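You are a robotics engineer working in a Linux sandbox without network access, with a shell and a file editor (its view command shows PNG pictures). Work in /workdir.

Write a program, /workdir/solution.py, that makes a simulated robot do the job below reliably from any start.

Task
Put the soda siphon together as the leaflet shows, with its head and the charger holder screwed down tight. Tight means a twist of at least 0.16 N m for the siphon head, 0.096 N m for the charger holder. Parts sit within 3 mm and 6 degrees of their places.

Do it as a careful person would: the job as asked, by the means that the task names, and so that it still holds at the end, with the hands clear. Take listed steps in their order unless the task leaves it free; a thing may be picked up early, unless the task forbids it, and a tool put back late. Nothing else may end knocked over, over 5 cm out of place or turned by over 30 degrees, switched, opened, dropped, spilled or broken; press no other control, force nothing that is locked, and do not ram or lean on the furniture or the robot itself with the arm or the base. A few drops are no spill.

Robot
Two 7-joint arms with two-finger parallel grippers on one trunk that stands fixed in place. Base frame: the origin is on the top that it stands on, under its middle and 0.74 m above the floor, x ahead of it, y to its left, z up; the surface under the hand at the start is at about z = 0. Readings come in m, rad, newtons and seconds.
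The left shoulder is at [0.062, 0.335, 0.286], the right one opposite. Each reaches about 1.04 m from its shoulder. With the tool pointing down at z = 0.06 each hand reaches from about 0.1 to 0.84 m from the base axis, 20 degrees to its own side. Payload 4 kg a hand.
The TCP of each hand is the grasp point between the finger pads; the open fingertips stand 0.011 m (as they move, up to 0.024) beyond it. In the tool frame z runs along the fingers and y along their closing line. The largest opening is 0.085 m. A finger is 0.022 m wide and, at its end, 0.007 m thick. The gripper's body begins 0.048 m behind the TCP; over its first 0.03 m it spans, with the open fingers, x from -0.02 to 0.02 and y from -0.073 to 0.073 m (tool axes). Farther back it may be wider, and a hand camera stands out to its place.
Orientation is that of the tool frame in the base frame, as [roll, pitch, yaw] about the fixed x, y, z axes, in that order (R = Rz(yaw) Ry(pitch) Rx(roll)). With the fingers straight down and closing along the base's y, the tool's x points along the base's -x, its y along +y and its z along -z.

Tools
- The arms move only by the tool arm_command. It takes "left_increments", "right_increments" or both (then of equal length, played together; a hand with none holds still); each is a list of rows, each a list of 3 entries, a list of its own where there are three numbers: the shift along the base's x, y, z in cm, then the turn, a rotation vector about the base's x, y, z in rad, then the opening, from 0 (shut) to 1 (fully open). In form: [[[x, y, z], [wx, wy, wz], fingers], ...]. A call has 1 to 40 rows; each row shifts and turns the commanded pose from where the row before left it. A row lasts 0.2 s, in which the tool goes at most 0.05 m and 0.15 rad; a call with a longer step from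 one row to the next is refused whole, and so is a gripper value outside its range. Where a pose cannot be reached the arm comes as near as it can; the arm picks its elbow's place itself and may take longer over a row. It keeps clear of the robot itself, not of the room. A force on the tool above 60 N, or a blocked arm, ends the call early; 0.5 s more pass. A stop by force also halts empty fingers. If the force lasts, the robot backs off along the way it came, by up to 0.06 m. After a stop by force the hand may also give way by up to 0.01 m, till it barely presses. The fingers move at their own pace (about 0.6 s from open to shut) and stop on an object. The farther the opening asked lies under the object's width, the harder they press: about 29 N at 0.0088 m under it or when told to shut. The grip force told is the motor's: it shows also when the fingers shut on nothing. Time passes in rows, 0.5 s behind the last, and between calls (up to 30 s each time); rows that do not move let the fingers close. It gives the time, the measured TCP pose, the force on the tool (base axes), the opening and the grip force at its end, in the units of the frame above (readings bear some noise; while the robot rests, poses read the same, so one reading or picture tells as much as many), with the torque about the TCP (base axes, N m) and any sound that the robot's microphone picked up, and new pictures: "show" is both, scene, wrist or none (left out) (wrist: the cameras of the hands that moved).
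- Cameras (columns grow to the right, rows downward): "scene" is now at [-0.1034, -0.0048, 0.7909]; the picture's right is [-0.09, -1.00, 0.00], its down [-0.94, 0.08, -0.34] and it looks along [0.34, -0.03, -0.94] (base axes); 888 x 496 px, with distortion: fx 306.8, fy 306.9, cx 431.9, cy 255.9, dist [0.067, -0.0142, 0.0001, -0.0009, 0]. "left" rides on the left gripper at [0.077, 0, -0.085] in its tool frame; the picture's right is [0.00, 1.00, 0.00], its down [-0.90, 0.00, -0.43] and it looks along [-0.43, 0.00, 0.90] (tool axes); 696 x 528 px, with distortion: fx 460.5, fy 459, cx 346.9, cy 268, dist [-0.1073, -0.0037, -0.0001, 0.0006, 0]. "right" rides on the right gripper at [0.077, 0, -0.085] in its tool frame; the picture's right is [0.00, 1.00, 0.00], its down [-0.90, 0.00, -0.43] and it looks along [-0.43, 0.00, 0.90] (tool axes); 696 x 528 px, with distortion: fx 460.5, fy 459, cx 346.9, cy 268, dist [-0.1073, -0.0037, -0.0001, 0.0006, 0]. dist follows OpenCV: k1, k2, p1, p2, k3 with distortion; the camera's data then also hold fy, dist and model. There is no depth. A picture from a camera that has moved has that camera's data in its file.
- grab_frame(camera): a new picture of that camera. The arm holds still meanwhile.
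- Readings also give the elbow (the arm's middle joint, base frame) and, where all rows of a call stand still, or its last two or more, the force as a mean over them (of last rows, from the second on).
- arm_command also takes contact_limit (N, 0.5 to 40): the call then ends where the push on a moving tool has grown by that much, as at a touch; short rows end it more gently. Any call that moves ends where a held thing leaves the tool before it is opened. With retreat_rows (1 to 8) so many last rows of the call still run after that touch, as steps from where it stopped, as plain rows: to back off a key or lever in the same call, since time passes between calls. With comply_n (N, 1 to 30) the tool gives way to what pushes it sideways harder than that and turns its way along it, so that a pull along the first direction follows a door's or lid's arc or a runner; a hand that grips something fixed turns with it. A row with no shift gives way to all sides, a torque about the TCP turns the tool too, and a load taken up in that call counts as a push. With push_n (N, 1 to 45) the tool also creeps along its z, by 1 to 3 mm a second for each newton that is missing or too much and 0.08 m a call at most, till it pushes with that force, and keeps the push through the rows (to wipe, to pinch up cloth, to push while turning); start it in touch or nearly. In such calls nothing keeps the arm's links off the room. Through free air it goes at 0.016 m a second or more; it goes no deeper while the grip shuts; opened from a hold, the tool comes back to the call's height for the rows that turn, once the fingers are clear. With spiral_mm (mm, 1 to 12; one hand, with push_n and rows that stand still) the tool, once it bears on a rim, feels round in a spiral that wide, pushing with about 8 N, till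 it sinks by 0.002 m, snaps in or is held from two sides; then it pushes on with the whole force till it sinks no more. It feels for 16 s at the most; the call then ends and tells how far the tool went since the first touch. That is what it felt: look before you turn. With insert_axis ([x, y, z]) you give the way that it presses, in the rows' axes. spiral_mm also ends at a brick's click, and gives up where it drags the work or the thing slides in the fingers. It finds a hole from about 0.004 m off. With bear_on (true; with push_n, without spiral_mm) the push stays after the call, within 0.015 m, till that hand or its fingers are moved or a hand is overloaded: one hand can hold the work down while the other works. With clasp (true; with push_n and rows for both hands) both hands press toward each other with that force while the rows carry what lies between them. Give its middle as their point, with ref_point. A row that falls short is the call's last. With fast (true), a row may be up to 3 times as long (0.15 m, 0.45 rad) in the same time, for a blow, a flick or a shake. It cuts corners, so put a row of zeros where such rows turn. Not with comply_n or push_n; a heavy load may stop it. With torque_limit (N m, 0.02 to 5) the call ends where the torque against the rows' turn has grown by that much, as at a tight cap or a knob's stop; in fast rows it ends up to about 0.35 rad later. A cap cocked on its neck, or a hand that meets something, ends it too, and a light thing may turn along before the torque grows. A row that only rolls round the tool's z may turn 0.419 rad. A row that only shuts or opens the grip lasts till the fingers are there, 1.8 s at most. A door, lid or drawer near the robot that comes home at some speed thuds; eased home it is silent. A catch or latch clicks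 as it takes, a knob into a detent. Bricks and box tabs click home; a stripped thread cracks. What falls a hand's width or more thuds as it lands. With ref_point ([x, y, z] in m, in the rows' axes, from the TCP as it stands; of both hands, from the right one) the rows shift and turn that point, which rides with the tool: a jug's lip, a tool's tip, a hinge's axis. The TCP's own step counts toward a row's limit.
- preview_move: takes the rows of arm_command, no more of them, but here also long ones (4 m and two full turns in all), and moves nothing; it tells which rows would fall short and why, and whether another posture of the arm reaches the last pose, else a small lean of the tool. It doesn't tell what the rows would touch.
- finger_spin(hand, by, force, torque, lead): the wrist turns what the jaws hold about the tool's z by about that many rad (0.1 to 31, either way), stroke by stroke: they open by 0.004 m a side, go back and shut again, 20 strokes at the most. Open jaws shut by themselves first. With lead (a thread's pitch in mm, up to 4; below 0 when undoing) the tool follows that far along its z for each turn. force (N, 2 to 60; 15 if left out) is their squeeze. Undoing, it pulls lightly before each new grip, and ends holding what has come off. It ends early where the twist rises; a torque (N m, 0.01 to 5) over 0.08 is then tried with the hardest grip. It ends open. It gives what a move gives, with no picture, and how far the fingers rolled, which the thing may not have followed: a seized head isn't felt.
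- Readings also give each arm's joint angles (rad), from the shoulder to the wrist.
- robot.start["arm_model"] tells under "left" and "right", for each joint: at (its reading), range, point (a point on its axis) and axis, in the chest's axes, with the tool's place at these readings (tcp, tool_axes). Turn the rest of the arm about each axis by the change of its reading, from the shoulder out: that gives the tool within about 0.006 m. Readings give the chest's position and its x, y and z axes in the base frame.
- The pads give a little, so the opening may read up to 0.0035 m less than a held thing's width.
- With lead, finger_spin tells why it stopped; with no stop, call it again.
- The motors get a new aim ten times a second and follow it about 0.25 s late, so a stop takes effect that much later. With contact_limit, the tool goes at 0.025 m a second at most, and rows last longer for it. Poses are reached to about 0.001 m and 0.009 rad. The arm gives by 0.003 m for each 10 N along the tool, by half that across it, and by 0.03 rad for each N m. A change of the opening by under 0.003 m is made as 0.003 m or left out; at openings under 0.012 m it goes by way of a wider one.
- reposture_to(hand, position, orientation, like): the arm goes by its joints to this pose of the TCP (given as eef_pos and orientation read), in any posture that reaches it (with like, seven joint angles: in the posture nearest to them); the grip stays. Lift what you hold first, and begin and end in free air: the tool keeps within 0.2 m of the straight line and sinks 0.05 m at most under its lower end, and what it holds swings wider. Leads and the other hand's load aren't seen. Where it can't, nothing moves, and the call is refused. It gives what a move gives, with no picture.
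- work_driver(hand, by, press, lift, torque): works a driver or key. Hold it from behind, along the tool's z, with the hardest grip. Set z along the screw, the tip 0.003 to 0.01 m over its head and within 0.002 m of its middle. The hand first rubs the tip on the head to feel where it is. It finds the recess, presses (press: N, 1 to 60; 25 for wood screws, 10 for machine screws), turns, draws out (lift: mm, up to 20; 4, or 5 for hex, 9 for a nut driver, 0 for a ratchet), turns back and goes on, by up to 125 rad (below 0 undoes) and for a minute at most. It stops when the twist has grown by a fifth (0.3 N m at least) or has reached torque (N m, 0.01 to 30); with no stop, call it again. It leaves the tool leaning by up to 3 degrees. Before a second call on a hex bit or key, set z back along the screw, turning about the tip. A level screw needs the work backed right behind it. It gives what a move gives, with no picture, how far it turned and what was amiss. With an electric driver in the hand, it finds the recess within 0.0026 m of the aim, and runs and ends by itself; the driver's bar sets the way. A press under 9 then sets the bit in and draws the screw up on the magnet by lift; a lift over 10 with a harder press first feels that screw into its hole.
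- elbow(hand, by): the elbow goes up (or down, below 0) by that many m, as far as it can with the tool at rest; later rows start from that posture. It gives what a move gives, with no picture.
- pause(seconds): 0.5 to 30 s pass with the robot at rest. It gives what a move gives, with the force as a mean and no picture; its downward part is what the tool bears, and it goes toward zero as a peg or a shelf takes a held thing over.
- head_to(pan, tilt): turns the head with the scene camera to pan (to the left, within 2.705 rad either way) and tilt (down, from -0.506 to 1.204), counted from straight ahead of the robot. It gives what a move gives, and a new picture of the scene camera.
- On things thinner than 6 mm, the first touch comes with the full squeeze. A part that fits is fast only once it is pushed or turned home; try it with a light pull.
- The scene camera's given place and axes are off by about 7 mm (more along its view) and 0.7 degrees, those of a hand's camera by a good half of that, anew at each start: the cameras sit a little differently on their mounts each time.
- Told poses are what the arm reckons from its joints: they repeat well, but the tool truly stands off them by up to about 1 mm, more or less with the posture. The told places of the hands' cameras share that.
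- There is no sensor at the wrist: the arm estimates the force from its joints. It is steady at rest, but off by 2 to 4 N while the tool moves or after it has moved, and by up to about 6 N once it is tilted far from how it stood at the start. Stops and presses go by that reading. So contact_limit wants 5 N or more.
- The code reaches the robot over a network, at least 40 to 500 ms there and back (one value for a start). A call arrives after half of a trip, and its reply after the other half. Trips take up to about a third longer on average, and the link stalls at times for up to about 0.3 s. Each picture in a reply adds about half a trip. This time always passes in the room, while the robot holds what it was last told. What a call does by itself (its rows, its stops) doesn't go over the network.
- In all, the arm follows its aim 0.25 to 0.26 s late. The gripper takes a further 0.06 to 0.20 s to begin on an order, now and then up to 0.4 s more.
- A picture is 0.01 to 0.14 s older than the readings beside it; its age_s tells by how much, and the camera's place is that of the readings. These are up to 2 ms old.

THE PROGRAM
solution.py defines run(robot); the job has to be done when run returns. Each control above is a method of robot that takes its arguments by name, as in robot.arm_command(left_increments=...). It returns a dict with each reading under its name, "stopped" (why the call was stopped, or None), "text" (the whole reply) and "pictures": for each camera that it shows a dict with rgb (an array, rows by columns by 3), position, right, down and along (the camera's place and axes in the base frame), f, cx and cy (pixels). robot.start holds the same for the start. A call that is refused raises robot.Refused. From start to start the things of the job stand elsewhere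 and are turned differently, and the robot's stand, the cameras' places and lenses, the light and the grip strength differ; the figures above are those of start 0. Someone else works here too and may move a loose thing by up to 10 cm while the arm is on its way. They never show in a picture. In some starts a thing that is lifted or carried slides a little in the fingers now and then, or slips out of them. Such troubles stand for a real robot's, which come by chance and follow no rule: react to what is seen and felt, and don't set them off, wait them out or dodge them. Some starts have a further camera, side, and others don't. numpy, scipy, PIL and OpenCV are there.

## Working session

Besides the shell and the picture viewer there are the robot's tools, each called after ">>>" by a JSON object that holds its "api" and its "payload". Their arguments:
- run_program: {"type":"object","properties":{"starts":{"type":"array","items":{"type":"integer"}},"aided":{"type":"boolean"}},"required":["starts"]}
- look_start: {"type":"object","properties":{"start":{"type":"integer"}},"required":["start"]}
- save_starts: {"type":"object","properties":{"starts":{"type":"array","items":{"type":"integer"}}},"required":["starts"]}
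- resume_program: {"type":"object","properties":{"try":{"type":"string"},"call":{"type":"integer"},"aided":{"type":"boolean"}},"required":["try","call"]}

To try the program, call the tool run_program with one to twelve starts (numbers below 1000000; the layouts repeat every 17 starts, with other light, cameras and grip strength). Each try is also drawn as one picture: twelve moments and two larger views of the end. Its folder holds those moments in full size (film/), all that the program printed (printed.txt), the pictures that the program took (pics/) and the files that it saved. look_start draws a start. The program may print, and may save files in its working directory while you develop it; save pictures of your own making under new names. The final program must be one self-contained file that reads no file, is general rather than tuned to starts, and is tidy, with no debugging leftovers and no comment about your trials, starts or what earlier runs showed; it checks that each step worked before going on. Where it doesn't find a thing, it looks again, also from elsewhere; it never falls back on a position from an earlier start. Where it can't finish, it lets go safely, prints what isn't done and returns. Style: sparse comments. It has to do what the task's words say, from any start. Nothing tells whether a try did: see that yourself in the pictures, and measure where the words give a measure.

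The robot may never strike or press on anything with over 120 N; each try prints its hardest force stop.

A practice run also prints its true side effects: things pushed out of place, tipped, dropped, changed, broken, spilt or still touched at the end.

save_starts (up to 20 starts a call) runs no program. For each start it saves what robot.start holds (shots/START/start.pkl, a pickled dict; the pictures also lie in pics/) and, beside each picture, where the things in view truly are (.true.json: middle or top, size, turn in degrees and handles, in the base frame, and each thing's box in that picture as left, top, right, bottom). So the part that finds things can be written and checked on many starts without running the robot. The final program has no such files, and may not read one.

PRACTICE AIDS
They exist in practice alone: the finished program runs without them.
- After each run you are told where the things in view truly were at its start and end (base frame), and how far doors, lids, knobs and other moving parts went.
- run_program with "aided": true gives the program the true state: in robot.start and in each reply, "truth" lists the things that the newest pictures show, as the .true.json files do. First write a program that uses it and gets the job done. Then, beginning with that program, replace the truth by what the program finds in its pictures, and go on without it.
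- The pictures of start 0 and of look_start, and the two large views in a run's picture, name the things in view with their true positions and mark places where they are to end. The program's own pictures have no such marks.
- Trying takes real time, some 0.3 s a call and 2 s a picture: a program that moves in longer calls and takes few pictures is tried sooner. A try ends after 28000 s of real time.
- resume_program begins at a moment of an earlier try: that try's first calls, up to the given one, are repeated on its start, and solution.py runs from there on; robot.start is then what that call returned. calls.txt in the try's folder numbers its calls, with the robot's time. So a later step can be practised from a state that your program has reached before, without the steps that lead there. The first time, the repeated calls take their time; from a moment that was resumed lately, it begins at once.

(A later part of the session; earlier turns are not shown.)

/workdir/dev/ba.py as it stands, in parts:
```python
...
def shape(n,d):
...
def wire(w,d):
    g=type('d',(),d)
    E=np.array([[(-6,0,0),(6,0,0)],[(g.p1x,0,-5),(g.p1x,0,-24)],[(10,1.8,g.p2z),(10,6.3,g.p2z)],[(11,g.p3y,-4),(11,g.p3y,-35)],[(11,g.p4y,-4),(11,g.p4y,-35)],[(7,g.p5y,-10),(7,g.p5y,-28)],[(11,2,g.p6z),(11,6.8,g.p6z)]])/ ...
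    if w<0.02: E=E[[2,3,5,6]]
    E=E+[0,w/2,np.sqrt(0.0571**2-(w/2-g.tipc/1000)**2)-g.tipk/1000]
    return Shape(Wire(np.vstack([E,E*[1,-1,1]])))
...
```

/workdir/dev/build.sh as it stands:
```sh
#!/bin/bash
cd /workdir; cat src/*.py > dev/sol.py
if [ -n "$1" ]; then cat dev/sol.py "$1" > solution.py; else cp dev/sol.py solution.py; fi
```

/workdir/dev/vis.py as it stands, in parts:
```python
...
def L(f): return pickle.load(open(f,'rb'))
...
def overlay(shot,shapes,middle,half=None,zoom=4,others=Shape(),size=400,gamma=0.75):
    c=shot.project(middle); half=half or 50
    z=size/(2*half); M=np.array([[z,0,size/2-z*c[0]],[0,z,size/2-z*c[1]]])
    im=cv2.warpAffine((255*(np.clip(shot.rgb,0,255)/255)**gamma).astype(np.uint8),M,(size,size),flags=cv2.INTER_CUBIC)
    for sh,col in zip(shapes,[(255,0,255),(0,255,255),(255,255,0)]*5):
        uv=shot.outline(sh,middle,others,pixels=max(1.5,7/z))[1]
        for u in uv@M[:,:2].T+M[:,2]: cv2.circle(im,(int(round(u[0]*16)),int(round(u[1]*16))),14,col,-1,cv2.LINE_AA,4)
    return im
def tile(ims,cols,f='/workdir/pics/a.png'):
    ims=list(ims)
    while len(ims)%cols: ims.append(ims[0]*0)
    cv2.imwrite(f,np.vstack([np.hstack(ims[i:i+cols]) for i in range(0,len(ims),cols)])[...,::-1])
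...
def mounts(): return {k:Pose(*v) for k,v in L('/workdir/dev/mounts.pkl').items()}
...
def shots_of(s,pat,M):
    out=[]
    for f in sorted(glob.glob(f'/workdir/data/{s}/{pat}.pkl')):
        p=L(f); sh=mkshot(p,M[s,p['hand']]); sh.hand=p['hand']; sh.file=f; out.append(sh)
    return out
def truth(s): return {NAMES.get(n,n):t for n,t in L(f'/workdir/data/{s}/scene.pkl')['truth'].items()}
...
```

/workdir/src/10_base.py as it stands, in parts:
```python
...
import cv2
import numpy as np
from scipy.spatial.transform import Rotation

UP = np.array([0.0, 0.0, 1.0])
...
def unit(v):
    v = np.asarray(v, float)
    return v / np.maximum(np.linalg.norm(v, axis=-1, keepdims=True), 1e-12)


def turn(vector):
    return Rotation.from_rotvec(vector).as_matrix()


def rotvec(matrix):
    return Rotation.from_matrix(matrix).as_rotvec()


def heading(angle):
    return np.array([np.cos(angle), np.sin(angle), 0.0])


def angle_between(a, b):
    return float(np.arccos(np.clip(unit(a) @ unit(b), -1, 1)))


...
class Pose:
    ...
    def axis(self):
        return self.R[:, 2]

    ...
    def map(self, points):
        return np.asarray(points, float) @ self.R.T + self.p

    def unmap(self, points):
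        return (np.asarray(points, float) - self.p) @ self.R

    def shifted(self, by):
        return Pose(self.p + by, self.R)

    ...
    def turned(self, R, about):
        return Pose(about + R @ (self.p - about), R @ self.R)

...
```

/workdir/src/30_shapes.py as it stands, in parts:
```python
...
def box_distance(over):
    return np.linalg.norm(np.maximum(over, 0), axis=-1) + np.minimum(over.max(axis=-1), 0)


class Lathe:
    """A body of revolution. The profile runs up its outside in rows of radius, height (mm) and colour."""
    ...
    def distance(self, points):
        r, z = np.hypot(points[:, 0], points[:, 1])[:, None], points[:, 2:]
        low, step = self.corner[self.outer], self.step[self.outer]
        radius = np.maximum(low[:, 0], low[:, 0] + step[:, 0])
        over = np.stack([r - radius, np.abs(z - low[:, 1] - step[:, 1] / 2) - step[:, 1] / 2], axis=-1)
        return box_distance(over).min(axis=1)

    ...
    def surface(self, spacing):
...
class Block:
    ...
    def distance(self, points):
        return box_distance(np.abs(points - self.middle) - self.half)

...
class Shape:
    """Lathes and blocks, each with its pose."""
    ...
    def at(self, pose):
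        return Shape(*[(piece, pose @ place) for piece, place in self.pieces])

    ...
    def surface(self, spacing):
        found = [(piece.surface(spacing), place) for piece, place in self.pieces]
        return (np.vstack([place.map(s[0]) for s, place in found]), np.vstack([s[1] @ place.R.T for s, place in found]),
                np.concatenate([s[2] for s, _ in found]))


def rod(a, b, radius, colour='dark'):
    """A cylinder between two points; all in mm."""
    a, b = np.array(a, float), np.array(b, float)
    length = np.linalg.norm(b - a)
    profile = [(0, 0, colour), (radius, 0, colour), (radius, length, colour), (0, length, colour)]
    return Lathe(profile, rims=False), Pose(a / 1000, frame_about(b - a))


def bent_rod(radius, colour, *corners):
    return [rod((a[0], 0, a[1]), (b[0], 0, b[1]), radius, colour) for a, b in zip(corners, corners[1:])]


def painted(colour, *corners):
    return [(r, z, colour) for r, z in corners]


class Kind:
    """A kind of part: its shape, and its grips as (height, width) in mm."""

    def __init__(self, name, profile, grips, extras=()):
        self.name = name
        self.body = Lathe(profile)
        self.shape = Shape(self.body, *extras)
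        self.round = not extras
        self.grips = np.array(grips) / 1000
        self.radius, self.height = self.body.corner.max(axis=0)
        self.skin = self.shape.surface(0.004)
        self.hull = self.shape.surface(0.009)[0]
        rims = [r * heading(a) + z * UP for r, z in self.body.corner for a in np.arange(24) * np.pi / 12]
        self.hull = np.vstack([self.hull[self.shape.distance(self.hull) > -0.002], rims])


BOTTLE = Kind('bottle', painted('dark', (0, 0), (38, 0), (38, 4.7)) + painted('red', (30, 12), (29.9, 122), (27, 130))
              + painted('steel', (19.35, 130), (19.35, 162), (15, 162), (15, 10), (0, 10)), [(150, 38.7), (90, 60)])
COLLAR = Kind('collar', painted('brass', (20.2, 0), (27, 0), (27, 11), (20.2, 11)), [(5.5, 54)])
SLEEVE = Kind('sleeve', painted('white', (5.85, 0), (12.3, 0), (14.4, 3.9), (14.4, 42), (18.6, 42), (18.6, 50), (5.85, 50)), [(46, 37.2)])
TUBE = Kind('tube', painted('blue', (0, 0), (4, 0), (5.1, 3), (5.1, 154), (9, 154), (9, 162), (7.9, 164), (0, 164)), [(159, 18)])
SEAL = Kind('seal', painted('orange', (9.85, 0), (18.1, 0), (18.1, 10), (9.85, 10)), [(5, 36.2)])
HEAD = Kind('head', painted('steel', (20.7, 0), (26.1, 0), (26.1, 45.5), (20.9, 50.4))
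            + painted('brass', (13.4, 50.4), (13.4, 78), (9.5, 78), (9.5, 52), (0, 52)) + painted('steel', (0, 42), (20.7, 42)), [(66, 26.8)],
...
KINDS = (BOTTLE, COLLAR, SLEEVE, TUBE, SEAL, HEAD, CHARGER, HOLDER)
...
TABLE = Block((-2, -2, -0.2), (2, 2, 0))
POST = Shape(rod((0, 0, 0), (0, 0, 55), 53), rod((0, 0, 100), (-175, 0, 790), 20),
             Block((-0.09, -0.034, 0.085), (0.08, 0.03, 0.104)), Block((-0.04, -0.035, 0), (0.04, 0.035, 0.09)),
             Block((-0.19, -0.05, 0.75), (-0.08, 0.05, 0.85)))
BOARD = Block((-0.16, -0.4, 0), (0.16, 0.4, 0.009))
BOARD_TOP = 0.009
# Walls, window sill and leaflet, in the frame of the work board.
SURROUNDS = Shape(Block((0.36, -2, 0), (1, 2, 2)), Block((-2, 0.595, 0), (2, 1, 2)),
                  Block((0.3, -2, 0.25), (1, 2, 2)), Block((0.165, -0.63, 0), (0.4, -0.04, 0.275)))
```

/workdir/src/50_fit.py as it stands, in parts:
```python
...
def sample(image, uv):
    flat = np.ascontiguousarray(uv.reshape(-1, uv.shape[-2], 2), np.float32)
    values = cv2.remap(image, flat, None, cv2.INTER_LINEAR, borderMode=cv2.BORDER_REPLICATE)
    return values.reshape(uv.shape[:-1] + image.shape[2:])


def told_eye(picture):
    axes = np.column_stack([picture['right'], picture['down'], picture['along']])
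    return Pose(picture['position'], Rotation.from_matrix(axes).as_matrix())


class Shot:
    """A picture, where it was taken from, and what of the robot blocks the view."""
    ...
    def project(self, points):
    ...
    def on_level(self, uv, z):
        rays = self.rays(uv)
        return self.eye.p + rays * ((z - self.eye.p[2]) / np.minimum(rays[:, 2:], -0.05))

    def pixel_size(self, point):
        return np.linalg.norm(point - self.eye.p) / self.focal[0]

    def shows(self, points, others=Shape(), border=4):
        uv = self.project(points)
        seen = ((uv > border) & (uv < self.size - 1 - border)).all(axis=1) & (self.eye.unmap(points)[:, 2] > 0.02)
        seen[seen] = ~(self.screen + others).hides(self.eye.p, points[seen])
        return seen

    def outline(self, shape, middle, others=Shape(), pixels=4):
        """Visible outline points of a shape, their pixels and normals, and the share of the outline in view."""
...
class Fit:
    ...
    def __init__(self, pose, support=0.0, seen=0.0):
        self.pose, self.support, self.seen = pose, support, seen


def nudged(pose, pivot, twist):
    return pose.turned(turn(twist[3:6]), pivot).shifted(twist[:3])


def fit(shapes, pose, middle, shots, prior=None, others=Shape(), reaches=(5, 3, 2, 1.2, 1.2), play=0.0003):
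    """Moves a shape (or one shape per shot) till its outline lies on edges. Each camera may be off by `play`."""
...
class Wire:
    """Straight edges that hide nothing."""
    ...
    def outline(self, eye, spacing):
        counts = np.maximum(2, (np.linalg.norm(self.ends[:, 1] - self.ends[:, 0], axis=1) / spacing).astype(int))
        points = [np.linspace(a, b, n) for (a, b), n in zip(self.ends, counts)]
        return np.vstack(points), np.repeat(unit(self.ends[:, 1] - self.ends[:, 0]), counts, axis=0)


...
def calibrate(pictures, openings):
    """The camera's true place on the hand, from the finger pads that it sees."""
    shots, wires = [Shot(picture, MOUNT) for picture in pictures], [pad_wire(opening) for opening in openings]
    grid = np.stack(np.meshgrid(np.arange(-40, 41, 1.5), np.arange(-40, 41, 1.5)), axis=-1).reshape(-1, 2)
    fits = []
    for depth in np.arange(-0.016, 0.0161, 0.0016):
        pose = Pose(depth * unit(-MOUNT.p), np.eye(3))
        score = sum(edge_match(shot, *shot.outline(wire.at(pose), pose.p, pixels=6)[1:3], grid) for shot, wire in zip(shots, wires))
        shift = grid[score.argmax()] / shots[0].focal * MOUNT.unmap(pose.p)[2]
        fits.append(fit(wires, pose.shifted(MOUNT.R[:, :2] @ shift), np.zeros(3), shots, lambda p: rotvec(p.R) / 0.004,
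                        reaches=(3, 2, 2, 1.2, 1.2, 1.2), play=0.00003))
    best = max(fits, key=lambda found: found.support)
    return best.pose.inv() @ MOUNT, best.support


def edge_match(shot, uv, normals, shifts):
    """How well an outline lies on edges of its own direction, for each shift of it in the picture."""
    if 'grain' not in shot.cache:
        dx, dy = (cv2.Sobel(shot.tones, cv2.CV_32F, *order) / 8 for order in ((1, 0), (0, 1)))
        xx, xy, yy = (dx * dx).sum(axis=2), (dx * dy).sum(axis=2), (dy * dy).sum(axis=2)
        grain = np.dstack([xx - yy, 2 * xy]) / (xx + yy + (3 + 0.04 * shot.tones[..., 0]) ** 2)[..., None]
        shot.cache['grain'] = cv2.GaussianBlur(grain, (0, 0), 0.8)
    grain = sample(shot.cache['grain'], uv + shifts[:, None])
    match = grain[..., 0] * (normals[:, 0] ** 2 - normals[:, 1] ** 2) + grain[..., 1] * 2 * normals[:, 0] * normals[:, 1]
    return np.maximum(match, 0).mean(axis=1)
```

View /workdir/pics/a.png

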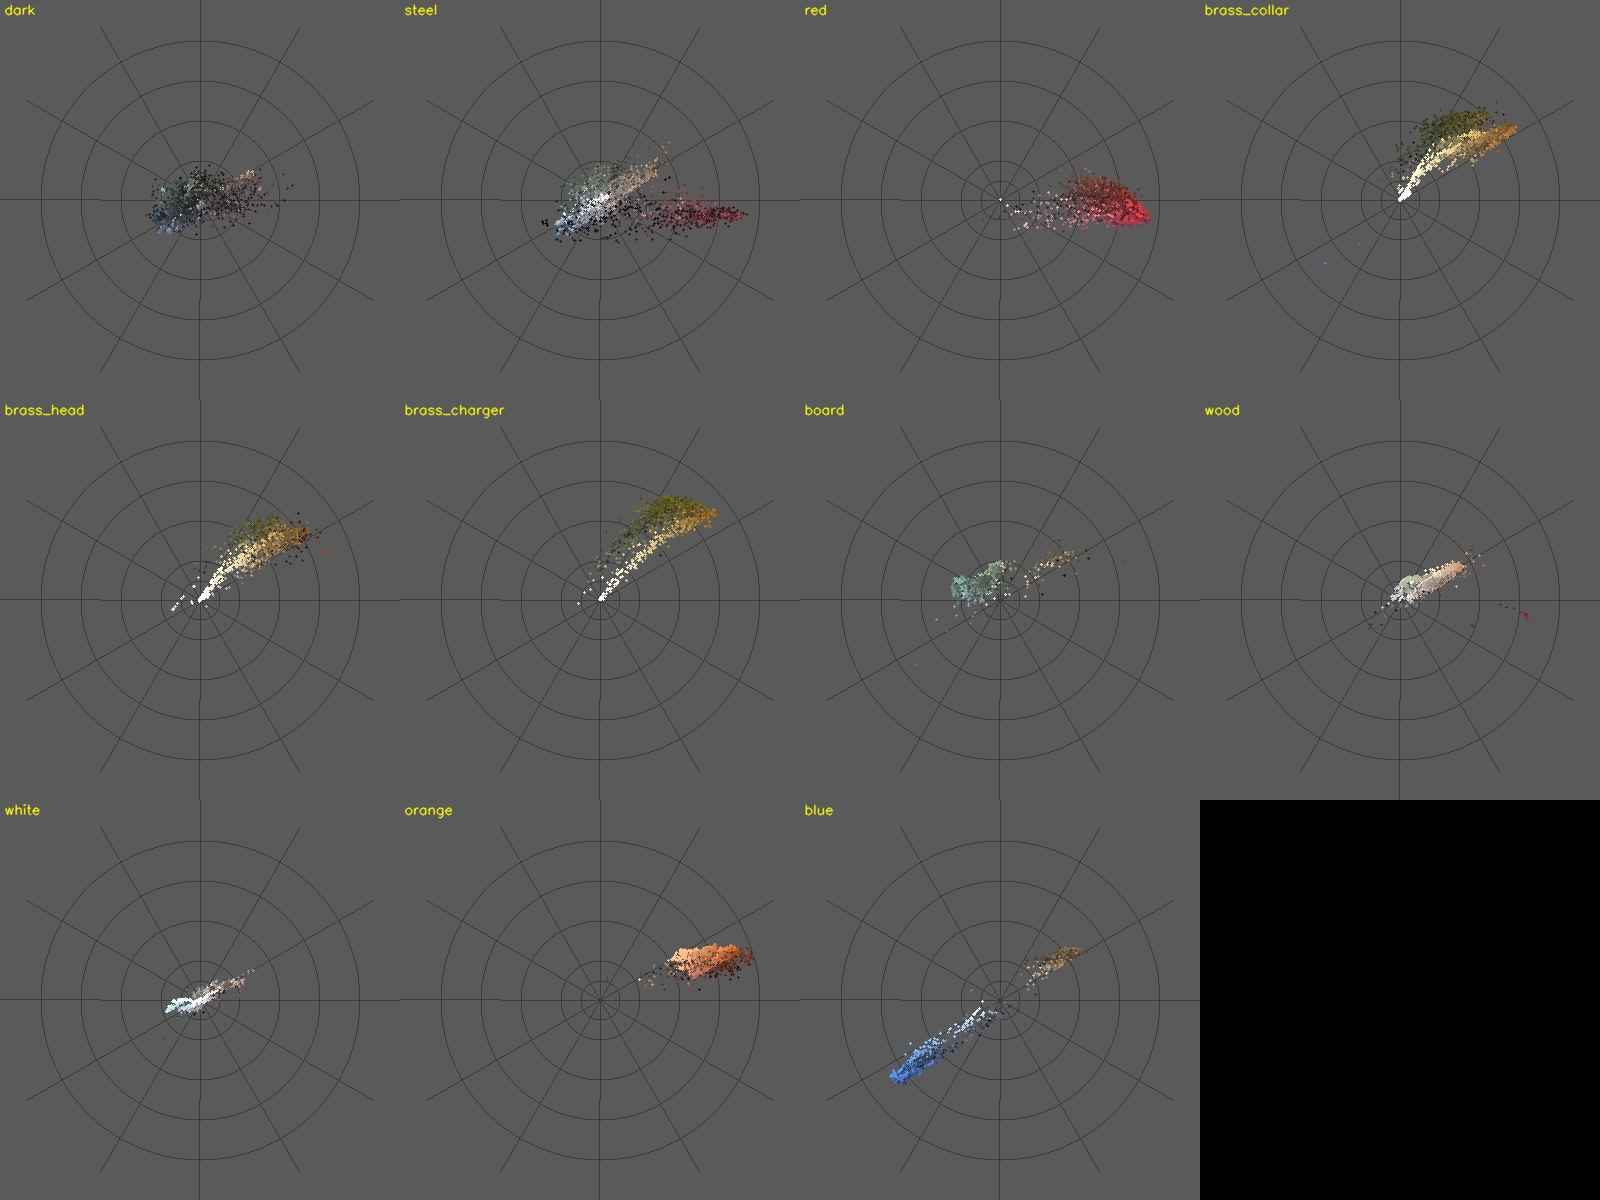

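```bash
cd /workdir && cat > src/60_find.py <<'EOF'


# ---------------------------------------------------------------- finding things

# Hue from and to, saturation from and to, brightness from and to.
COLOURS = {
    'red': (-25, 12, 0.32, 2, 0.1, 2), 'orange': (12, 30, 0.4, 2, 0.15, 2), 'brass': (30, 80, 0.33, 2, 0.12, 2),
    'blue': (200, 245, 0.28, 2, 0.15, 2), 'green': (80, 180, 0.07, 0.4, 0.1, 2), 'white': (-99, 399, -1, 0.15, 0.5, 2),
    'steel': (-99, 399, -1, 0.22, 0.15, 2), 'dark': (-99, 399, -1, 0.25, -1, 0.55),
}


def colour_map(shot, colour):
    if colour not in shot.cache:
        hsv = cv2.cvtColor(shot.rgb / 255, cv2.COLOR_RGB2HSV)
        hsv[..., 0] = (hsv[..., 0] + 60) % 360 - 60
        low, high = np.reshape(COLOURS[colour], (3, 2)).T
        inside = np.clip(np.minimum(hsv - low, high - hsv) / [8, 0.1, 0.2] + 0.5, 0, 1).prod(axis=2)
        glint = 0.6 * (colour == 'brass') * (shot.rgb[..., :2].min(axis=2) > 235) * (hsv[..., 1] < 0.35)
        shot.cache[colour] = np.maximum(inside, glint).astype(np.float32)
    return shot.cache[colour]


def colour_match(shot, kind, pose, others=Shape()):
    points, normals, colours = kind.skin
    points = pose.map(points)
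    seen = (unit(shot.eye.p - points) * (normals @ pose.R.T)).sum(axis=1) > 0.3
    seen[seen] = shot.shows(points[seen], others + kind.shape.at(pose))
    shares = [sample(colour_map(shot, colour), shot.project(points[seen & (colours == colour)])).mean()
              for colour in set(colours) if (seen & (colours == colour)).sum() > max(5, 0.08 * seen.sum())]
    return float(np.mean(shares)) if shares else 0.0


def standing_out(shot):
    """How much each pixel differs from the surface around it."""
    if 'out' not in shot.cache:
        small = cv2.resize(shot.rgb, None, fx=0.25, fy=0.25, interpolation=cv2.INTER_AREA).astype(np.uint8)
        ground = cv2.resize(cv2.medianBlur(small, 31), tuple(shot.size)).astype(np.float32)
        shot.cache['out'] = np.tanh(np.abs(np.log((shot.rgb + 20) / (ground + 20))).max(axis=2) / 0.3)
    return shot.cache['out']


def find_board(shot):
    """The work board's pose from a picture that shows most of it."""
    green = cv2.morphologyEx((colour_map(shot, 'green') > 0.4).astype(np.uint8), cv2.MORPH_OPEN, np.ones((3, 3), np.uint8))
    xs, ys = np.arange(-0.2, 0.9, 0.004), np.arange(-0.9, 0.9, 0.004)
    grid = np.dstack([*np.meshgrid(xs, ys, indexing='ij'), np.full((len(xs), len(ys)), BOARD_TOP)])
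    vote = (sample(green.astype(np.float32), shot.project(grid)) - 0.35) * shot.shows(grid.reshape(-1, 3)).reshape(grid.shape[:2])
    score = cv2.blur(vote, tuple(np.round(2 * BOARD.half[[1, 0]] / 0.004).astype(int)))
    if score.max() < 0.15:
        return None
    return Pose(grid.reshape(-1, 3)[score.argmax()] * [1, 1, 0], np.eye(3))


def fit_board(pose, shots, others, reaches):
    x, y = BOARD.half[:2]
    corners = np.array([(x, y, BOARD_TOP), (-x, y, BOARD_TOP), (-x, -y, BOARD_TOP), (x, -y, BOARD_TOP)])
    rim = Shape(Wire(np.stack([corners, np.roll(corners, 1, axis=0)], axis=1)))
    found = fit(rim, pose, np.zeros(3), shots, lambda p: np.r_[p.p[2], p.axis[:2]] / 1e-5, others, reaches, play=0.001)
    return found.pose if found.support > 0.15 else pose


class Bench:
    """What is known of the work place and of where the parts are."""

    def __init__(self, board, frame):
        self.board, self.frame = board, frame
        self.where = {}

    def floor(self):
        return Shape(TABLE, (BOARD, self.board))

    def fixtures(self):
        return self.frame + (SURROUNDS + STANDS).at(self.board)

    def things(self, *without):
        return sum((kind.shape.at(pose) for kind, pose in self.where.items() if kind not in without), Shape())

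    def clutter(self, *without):
        return self.fixtures() + self.things(*without)

    def room(self, *without):
        return self.floor() + self.clutter(*without)

    def off_board(self, points):
        return box_distance(np.abs(self.board.unmap(points)[..., :2]) - BOARD.half[:2])

    def level(self, points):
        return BOARD_TOP * (self.off_board(points) < 0)

    def on_edge(self, kind, pose):
        off = self.off_board(pose.map(kind.hull))
        return off.min() < 0.003 and off.max() > -0.003

    def settled(self, kind, pose):
        """The pose that a part sinks to where it lies across the board's edge."""
        for _ in range(3):
            middle, points = pose.map(kind.body.middle), pose.map(kind.hull)
            arm = points - middle
            best = linprog([1, 0, 0], np.c_[-np.ones(len(arm)), -arm[:, 1], arm[:, 0]], points[:, 2] - self.level(points),
                           bounds=[(None, None), (-0.15, 0.15), (-0.15, 0.15)]).x
            pose = nudged(pose, middle, np.r_[0, 0, best, 0])
        return pose

    def resting(self, kind, pose):
        """A prior for the fit: the part touches the table or the board and is inclined as it is now."""
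        floor, rise = self.floor(), pose.axis[2]
        lean = 0.25 if self.on_edge(kind, pose) else 0.03 if kind is TUBE else 0.008

        def prior(p):
            points = p.map(kind.hull)
            touch = floor.distance(points[points[:, 2] < 0.03 + points[:, 2].min()], 1.0).min() / 0.0008
            return np.r_[touch, p.axis[:2] / lean] if abs(rise) > 0.7 else np.r_[touch, (p.axis[2] - rise) / max(lean, 0.05)]
        return prior

    def refit(self, kind, pose, shots, reaches=(6, 4, 3, 2, 1.2, 1.2)):
        """Fits a loose part from a pose near its true one, either way round where that is in doubt."""
        middle, others = pose.map(kind.body.middle), self.clutter(kind)
        starts = [pose]
        if kind in (HOLDER, SLEEVE, CHARGER) and abs(pose.axis[2]) < 0.7:
            starts.append(pose.turned(turn(np.pi * UP), middle))
        if kind is HEAD:
            starts.append(pose.turned(turn(np.pi * pose.axis), middle))
        if self.on_edge(kind, pose):
            starts += [self.settled(kind, start) for start in starts]
        fits = [fit(kind.shape, start, kind.body.middle, shots, self.resting(kind, start), others, reaches, 0.0006) for start in starts]
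        for found in fits:
            found.colour = max(colour_match(shot, kind, found.pose, others) for shot in shots)
        return max(fits, key=lambda found: found.support + 0.3 * found.colour)

    def seeds(self, shot, kind):
        """Pixels where the part's colour stands out over the open table."""
        width, height = shot.size
        uv = np.dstack(np.meshgrid(np.arange(4, width, 8), np.arange(4, height, 8))).astype(float)
        points = shot.on_level(uv.reshape(-1, 2), 0.02)
        on_table = (points[:, 0] > -0.15) & (np.abs(points[:, 1]) < 0.85)
        free = on_table & shot.shows(points, self.fixtures() + self.things(kind), border=0)
        if kind in (BOTTLE, TUBE):
            free |= shot.shows(shot.on_level(uv.reshape(-1, 2), 0.1), self.fixtures(), border=0)
        mask = cv2.resize(free.reshape(uv.shape[:2]).astype(np.float32), (width, height))
        pixels = np.clip(0.6 * kind.radius * shot.focal[0] / shot.eye.p[2], 2, 30)
        heat = cv2.GaussianBlur(colour_map(shot, kind.colour) * standing_out(shot) * mask, (0, 0), pixels)
        found = []
        while len(found) < 4 and heat.max() > 0.06:
            found.append(np.unravel_index(heat.argmax(), heat.shape)[::-1])
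            cv2.circle(heat, tuple(map(int, found[-1])), int(3.5 * pixels), 0, -1)
        return np.array(found, float)

    def guesses(self, shot, kind, seed):
        """Resting poses near a seed, each slid over the table to where its outline fits best."""
        others = self.clutter(kind)
        marked = kind.skin[0][kind.skin[2] == kind.colour].mean(axis=0)
        for R in kind.rests:
            pose = Pose([0, 0, -(kind.hull @ R.T)[:, 2].min()], R)
            spot = shot.on_level(seed, pose.map(marked)[2] + BOARD_TOP / 2)[0]
            pose = pose.shifted((spot - pose.map(marked)) * [1, 1, 0])
            middle = pose.map(kind.body.middle)
            points, uv, normals, share = shot.outline(kind.shape.at(pose.shifted(self.level(middle) * UP)), middle, others, pixels=6)
            if share < 0.3 or len(uv) < 8:
                continue
            span = 0.014 + 0.45 * kind.body.bound
            steps = np.arange(-span, span, 2.5 * shot.pixel_size(middle))
            slides = np.dstack([*np.meshgrid(steps, steps), np.zeros((len(steps),) * 2)]).reshape(-1, 3)
            slides[:, 2] = self.level(middle + slides) - self.level(middle)
            drift = np.stack([(shot.project(points + 0.01 * axis) - shot.project(points - 0.01 * axis)) / 0.02 for axis in np.eye(3)])
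            score = edge_match(shot, uv + np.tensordot(slides, drift, 1), normals, blur=1.8)
            yield score.max() * share ** 0.3, pose.shifted(slides[score.argmax()] + self.level(middle) * UP)

    def spot(self, kind, shot):
        """Searches one picture for a part."""
        fits = []
        for seed in self.seeds(shot, kind):
            ranked = sorted(self.guesses(shot, kind, seed), key=lambda guess: -guess[0])
            fits += [self.refit(kind, pose, [shot]) for score, pose in ranked[:3] if score > 0.12]
            if any(self.credible(kind, found) and found.support > 0.6 for found in fits):
                break
        return max((found for found in fits if self.credible(kind, found)), key=lambda found: found.support, default=None)

    def credible(self, kind, found):
        room = self.frame + SURROUNDS.at(self.board) + self.things(kind) + (Shape() if kind in (TUBE, CHARGER) else STANDS.at(self.board))
        clear = room.distance(found.pose.map(kind.body.middle)[None])[0] > 0.003
        return clear and found.support > 0.45 and found.colour > 0.4 and found.seen > 0.5
EOF
python3 - <<'EOF'
s=open('src/10_base.py').read()
s=s.replace("import numpy as np\n","import numpy as np\nfrom scipy.optimize import linprog\n")
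open('src/10_base.py','w').write(s)
s=open('src/30_shapes.py').read()
a=s.index("class Kind:"); b=s.index("BOTTLE = Kind(")
s=s[:a]+'''class Kind:
    """A kind of part: its telling colour, its shape, and the band (from, to, in mm) by which it is held."""

    def __init__(self, name, colour, band, profile, extras=()):
        self.name, self.colour, self.band = name, colour, np.array(band) / 1000
        self.body = Lathe(profile)
        self.shape = Shape(self.body, *extras)
        self.radius, self.height = self.body.corner.max(axis=0)
        self.width = 0.2 - 2 * self.body.distance(np.array([[0.1, 0, self.band.mean()]]))[0]
        self.skin = self.shape.surface(0.004)
        self.hull = self.shape.surface(0.009)[0]
        rims = [r * heading(a) + z * UP for r, z in self.body.corner for a in np.arange(24) * np.pi / 12]
        self.hull = np.vstack([self.hull[self.shape.distance(self.hull) > -0.002], rims])
        self.ring = self.height < self.radius
        tips = np.radians(np.arange(80, 100, 0.5))
        tip = min(tips, key=lambda a: ((self.body.corner - self.body.middle[1:]) @ [np.sin(a), -np.cos(a)]).max())
        self.lying = turn([tip, 0, 0])
        self.rests = [np.eye(3)] + [turn([np.pi, 0, 0])] * (not self.ring and self.height < 0.063)
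        self.rests += [turn(a * UP) @ self.lying for a in np.radians(np.arange(0, 360, 30 if self.ring else 12))]
        self.rests += [turn(a * UP) for a in np.radians(np.arange(20, 180, 20)) if extras]


'''+s[b:]
a=s.index("BOTTLE = Kind("); b=s.index("KINDS = ")
s=s[:a]+'''BOTTLE = Kind('bottle', 'red', (142, 162),
              painted('dark', (0, 0), (38, 0), (38, 4.7)) + painted('red', (30, 12), (29.9, 122), (27, 130))
              + painted('steel', (19.35, 130), (19.35, 162), (15, 162), (15, 10), (0, 10)))
COLLAR = Kind('collar', 'brass', (0, 11), painted('brass', (20.2, 0), (27, 0), (27, 11), (20.2, 11)))
SLEEVE = Kind('sleeve', 'white', (42, 50),
              painted('white', (5.85, 0), (12.3, 0), (14.4, 3.9), (14.4, 42), (18.6, 42), (18.6, 50), (5.85, 50)))
TUBE = Kind('tube', 'blue', (154, 164), painted('blue', (0, 0), (4, 0), (5.1, 3), (5.1, 154), (9, 154), (9, 162), (7.9, 164), (0, 164)))
SEAL = Kind('seal', 'orange', (0, 10), painted('orange', (9.85, 0), (18.1, 0), (18.1, 10), (9.85, 10)))
HEAD = Kind('head', 'brass', (54, 78),
            painted('steel', (20.7, 0), (26.1, 0), (26.1, 45.5), (20.9, 50.4))
            + painted('brass', (13.4, 50.4), (13.4, 78), (9.5, 78), (9.5, 52), (0, 52)) + painted('steel', (0, 42), (20.7, 42)),
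            bent_rod(4.6, 'steel', (24, 41.3), (42.5, 41.3), (49.5, 37.6), (59.3, 16))
            + bent_rod(3.9, 'dark', (-23, 43.3), (-37, 43.3), (-42.2, 39.4), (-54.2, 8.6)))
CHARGER = Kind('charger', 'brass', (40, 58),
               painted('brass', (0, 0), (4.35, 0), (4.35, 8.4), (8.85, 19.7), (8.85, 56.5), (8, 60.1), (4.6, 64), (0, 65)))
HOLDER = Kind('holder', 'dark', (33, 57), painted('dark', (14.4, 0), (17.6, 0), (17.6, 57.1), (12.8, 62), (0, 62), (0, 58), (14.4, 58)))
'''+s[b:]
s=s.replace("# Walls, window sill and leaflet, in the frame of the work board.\n","# The two wooden stands, and the walls, window sill and leaflet, in the frame of the work board.\nSTANDS = Shape(rod((-20, 260, 0), (-20, 260, 69), 11), rod((-30, -260, 0), (-30, -260, 44), 14))\n")
open('src/30_shapes.py','w').write(s)
s=open('src/50_fit.py').read()
a=s.index("def edge_match")
s=s[:a]+'''def edge_match(shot, outlines, normals, blur=0.8):
    """How well each of many like outlines (in pixels) lies on edges of its own direction."""
    if blur not in shot.cache:
        dx, dy = (cv2.Sobel(shot.tones, cv2.CV_32F, *order) / 8 for order in ((1, 0), (0, 1)))
        xx, xy, yy = (dx * dx).sum(axis=2), (dx * dy).sum(axis=2), (dy * dy).sum(axis=2)
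        grain = np.dstack([xx - yy, 2 * xy]) / (xx + yy + (3 + 0.04 * shot.tones[..., 0]) ** 2)[..., None]
        shot.cache[blur] = cv2.GaussianBlur(grain, (0, 0), blur)
    grain = sample(shot.cache[blur], outlines)
    match = grain[..., 0] * (normals[:, 0] ** 2 - normals[:, 1] ** 2) + grain[..., 1] * 2 * normals[:, 0] * normals[:, 1]
    return np.maximum(match, 0).mean(axis=1)
'''
s=s.replace("""        score = sum(edge_match(shot, *shot.outline(wire.at(pose), pose.p, pixels=6)[1:3], grid) for shot, wire in zip(shots, wires))
""","""        outlines = [shot.outline(wire.at(pose), pose.p, pixels=6) for shot, wire in zip(shots, wires)]
        score = sum(edge_match(shot, uv + grid[:, None], normals) for shot, (_, uv, normals, _) in zip(shots, outlines))
""")
s=s.replace("self.pose, self.support, self.seen = pose, support, seen","self.pose, self.support, self.seen, self.colour = pose, support, seen, 0.0")
open('src/50_fit.py','w').write(s)
EOF
dev/build.sh dev/e.py; cd dev; cat > t_board.py <<'EOF'
from vis import *
M=mounts(); ims=[]; BP={}
print([(k.name,round(k.width*1000,1),np.degrees(np.arccos(k.lying[2,2])).round(1),len(k.rests)) for k in KINDS])
for s in range(17):
    st=L(f'../shots/{s}/start.pkl'); T=truth(s); p=st['pictures']['scene']; sh=Shot(p,told_eye(p),POST)
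    b=find_board(sh); c=np.r_[T['green work board']['centre'][:2],0]
    b1=fit_board(b,[sh],Shape(),(8,5,3,2))
    S=shots_of(s,'survey*',M); b2=fit_board(b1,S,POST,(20,12,8,5,3,2,1.2)); BP[s]=(b2.p,b2.R)
    print(s,(b.p-c)[:2]*1000,(b1.p-c)[:2]*1000,np.degrees(rotvec(b1.R)[2]).round(1),(b2.p-c)[:2]*1000,np.degrees(rotvec(b2.R)[2]).round(2),T['green work board']['yaw'],T['green work board']['size'])
    if s in (0,5,13,16):
        for nm,pt in (('a',[-.02,.26,.03]),('b',[-.03,-.26,.03])):
            X=b2.map(pt); A=[x for x in shots_of(s,'[bchst]*[01]',M) if x.shows(X[None],border=40)[0]]
            A.sort(key=lambda x:np.linalg.norm(x.eye.p-X)/np.sin(angle_between(x.eye.p-X,UP)+.2)); x=A[0]
            ims.append(overlay(x,[Shape(*[(Lathe([(r*1000,z*1000,'d') for r,z in q.corner]),pl) for q,pl in STANDS.pieces]).at(b2)],X,0.045/x.pixel_size(X)))
tile(ims,4); pickle.dump(BP,open('boards.pkl','wb'))
EOF
python3 t_board.py
```

```text
Traceback (most recent call last):
  File "/workdir/dev/t_board.py", line 1, in <module>
    from vis import *
  File "/workdir/dev/vis.py", line 1, in <module>
    from sol import *
  File "/workdir/dev/sol.py", line 346, in <module>
    BOTTLE = Kind('bottle', 'red', (142, 162),
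  File "/workdir/dev/sol.py", line 341, in __init__
    self.rests = [np.eye(3)] + [turn([np.pi, 0, 0])] * (not self.ring and self.height < 0.063)
                               ~~~~~~~~~~~~~~~~~~~~~~^~~~~~~~~~~~~~~~~~~~~~~~~~~~~~~~~~~~~~~~~
TypeError: can't multiply sequence by non-int of type 'numpy.bool'
```

View /workdir/pics/a.png

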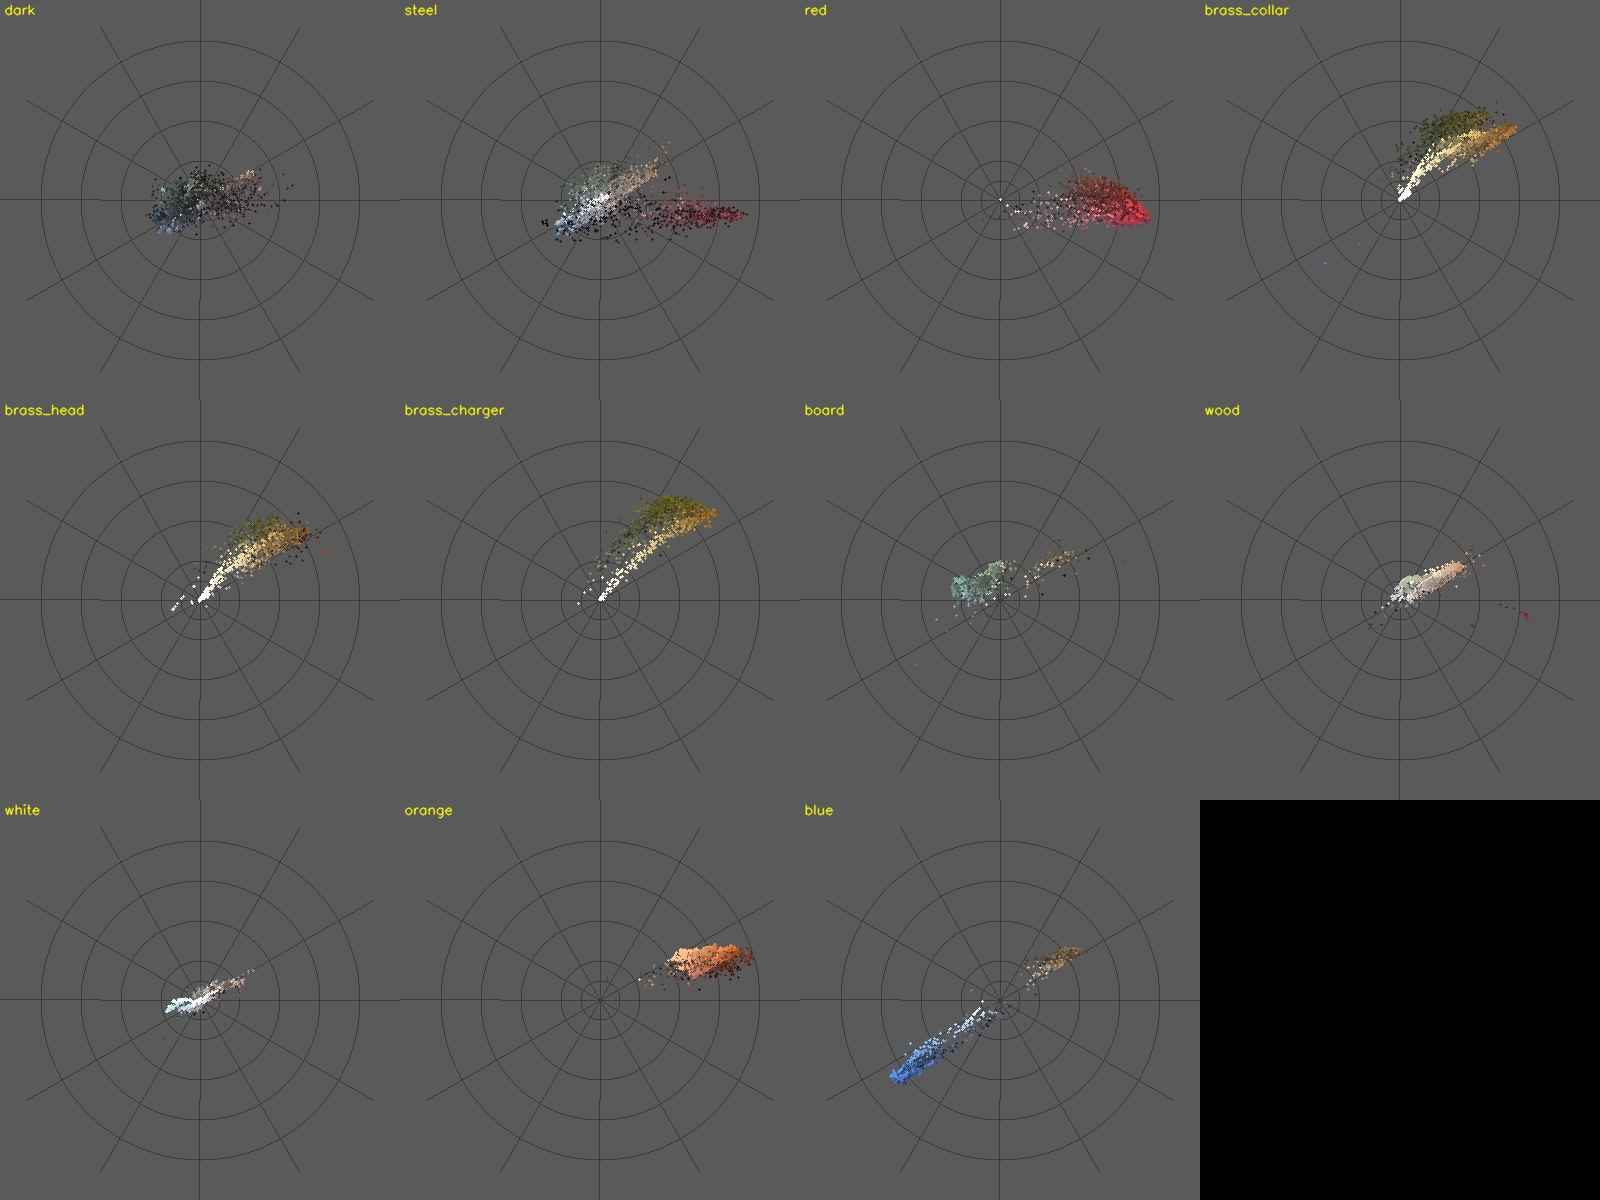

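```bash
cd /workdir && sed -i 's/self.rests = \[np.eye(3)\] + \[turn(\[np.pi, 0, 0\])\] \* (not self.ring and self.height < 0.063)/self.rests = [np.eye(3), turn([np.pi, 0, 0])] if self.radius < self.height < 0.063 else [np.eye(3)]/' src/30_shapes.py && dev/build.sh dev/e.py; cd dev; python3 t_board.py
```

```text
[('bottle', np.float64(53.1), np.float64(94.0), 31), ('collar', np.float64(54.0), np.float64(90.0), 13), ('sleeve', np.float64(37.2), np.float64(83.5), 32), ('tube', np.float64(18.0), np.float64(88.5), 31), ('seal', np.float64(36.2), np.float64(90.0), 13), ('head', np.float64(48.9), np.float64(90.0), 39), ('charger', np.float64(17.7), np.float64(90.0), 31), ('holder', np.float64(35.2), np.float64(90.0), 32)]Traceback (most recent call last):
  File "/workdir/dev/t_board.py", line 7, in <module>
    b1=fit_board(b,[sh],Shape(),(8,5,3,2))
  File "/workdir/dev/sol.py", line 833, in fit_board
    found = fit(rim, pose, np.zeros(3), shots, lambda p: np.r_[p.p[2], p.axis[:2]] / 1e-5, others, reaches, play=0.001)
  File "/workdir/dev/sol.py", line 675, in fit
    pivot = pose.map(middle)
            ^^^^^^^^
AttributeError: 'NoneType' object has no attribute 'map'
```

```bash
cd /workdir && python3 - <<'EOF'
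s=open('src/30_shapes.py').read()
s=s.replace("self.width = 0.2 - 2 * self.body.distance(np.array([[0.1, 0, self.band.mean()]]))[0]","self.width = 2 * self.body.corner[self.body.outer][self.body.corner[self.body.outer, 1] < self.band.mean()][-1, 0]")
open('src/30_shapes.py','w').write(s)
EOF
dev/build.sh dev/e.py; cd dev; python3 - <<'EOF'
from vis import *
ims=[]
for s in range(0,17,2):
    st=L(f'../shots/{s}/start.pkl'); p=st['pictures']['scene']; sh=Shot(p,told_eye(p),POST)
    g=colour_map(sh,'green'); im=p['rgb'].copy(); ims+=[im[60:340,140:700],np.dstack([g*255]*3).astype(np.uint8)[60:340,140:700]]
tile([cv2.resize(i,None,fx=.7,fy=.7) for i in ims],4)
EOF
```

```text
(no output)
```

View /workdir/pics/a.png

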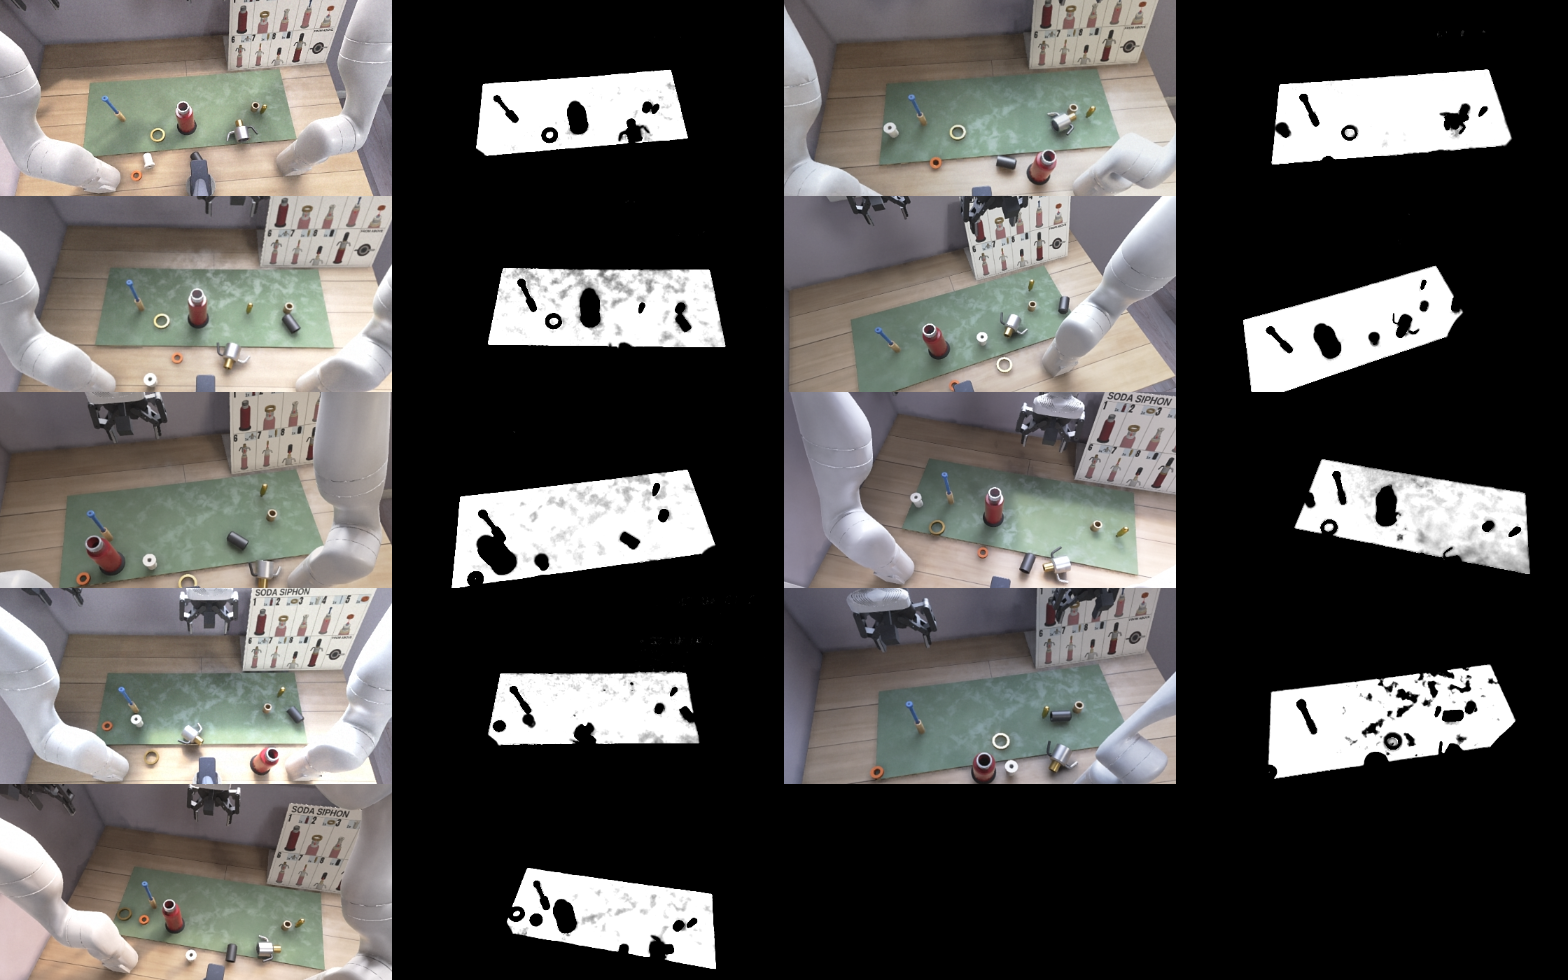

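```bash
cd /workdir && sed -i 's/return (enter < leave) \& (enter < 1) \& (leave/return (enter < leave) \& (leave < 1) \& (leave/' src/30_shapes.py && sed -i "s/'green': (80, 180, 0.07/'green': (72, 195, 0.06/" src/60_find.py && dev/build.sh dev/e.py; cd dev; python3 t_board.py
```

```text
[('bottle', np.float64(38.7), np.float64(94.0), 31), ('collar', np.float64(54.0), np.float64(90.0), 13), ('sleeve', np.float64(37.2), np.float64(83.5), 32), ('tube', np.float64(18.0), np.float64(88.5), 31), ('seal', np.float64(36.2), np.float64(90.0), 13), ('head', np.float64(26.8), np.float64(90.0), 39), ('charger', np.float64(17.7), np.float64(90.0), 31), ('holder', np.float64(35.2), np.float64(90.0), 32)]
0 [-7.  2.] [-6.53  0.88] 0.3 [2.04 0.13] 0.06 -90.0 [0.8, 0.32, 0.069]
1 [9. 6.] [8.48 3.04] -0.5 [ 0.54 -0.71] -0.17 -90.0 [0.8, 0.32, 0.069]
2 [-1.  2.] [-0.59 -1.8 ] 0.1 [1.22 0.13] -0.03 -90.0 [0.8, 0.32, 0.069]
3 [ 1. 18.] [ 0.49 15.95] -0.1 [1.68 0.32] 0.1 -90.0 [0.8, 0.32, 0.069]
4 [ 3. -4.] [0.62 3.74] 0.4 [ 0.55 -0.42] -0.01 -90.0 [0.8, 0.32, 0.069]
5 [-1. 16.] [-2.64 15.02] 0.0 [1.15 0.06] -0.18 -90.0 [0.8, 0.32, 0.069]
6 [17.  6.] [14.04  5.  ] 0.1 [ 1.21 -0.56] -0.1 -90.0 [0.8, 0.32, 0.069]
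7 [ 3. 10.] [2.14 7.23] 0.6 [ 0.14 -1.04] -0.08 -90.0 [0.8, 0.32, 0.069]
8 [9. 8.] [8.38 5.39] 0.1 [1.85 0.41] 0.06 -90.0 [0.8, 0.32, 0.069]
9 [-11.  -6.] [-11.5    1.13] 0.2 [ 1.56 -0.8 ] -0.01 -90.0 [0.8, 0.32, 0.069]
10 [-1.  8.] [-4.13  4.99] -0.5 [ 1.03 -1.29] 0.08 -90.0 [0.8, 0.32, 0.069]
11 [ 3. -4.] [ 2.48 -5.73] -1.2 [ 1.48 -0.01] -0.01 -90.0 [0.8, 0.32, 0.069]
12 [ 1. -6.] [-2.21 -8.86] 0.2 [2.13 0.71] 0.09 -90.0 [0.8, 0.32, 0.069]
13 [ 3. -3.] [ 1.41 -6.92] 0.5 [ 0.95 -0.15] 0.91 -89.0 [0.8, 0.32, 0.069]
14 [3. 8.] [0.93 6.83] -0.4 [0.66 0.54] 0.12 -90.0 [0.8, 0.32, 0.069]
15 [ 1. -2.] [-0.15 -3.71] -0.2 [1.77 0.79] 0.03 -90.0 [0.8, 0.32, 0.069]
16 [-15.  -6.] [-11.2   -1.46] -0.4 [ 2.26 -1.06] -0.03 -90.0 [0.8, 0.32, 0.069]
```

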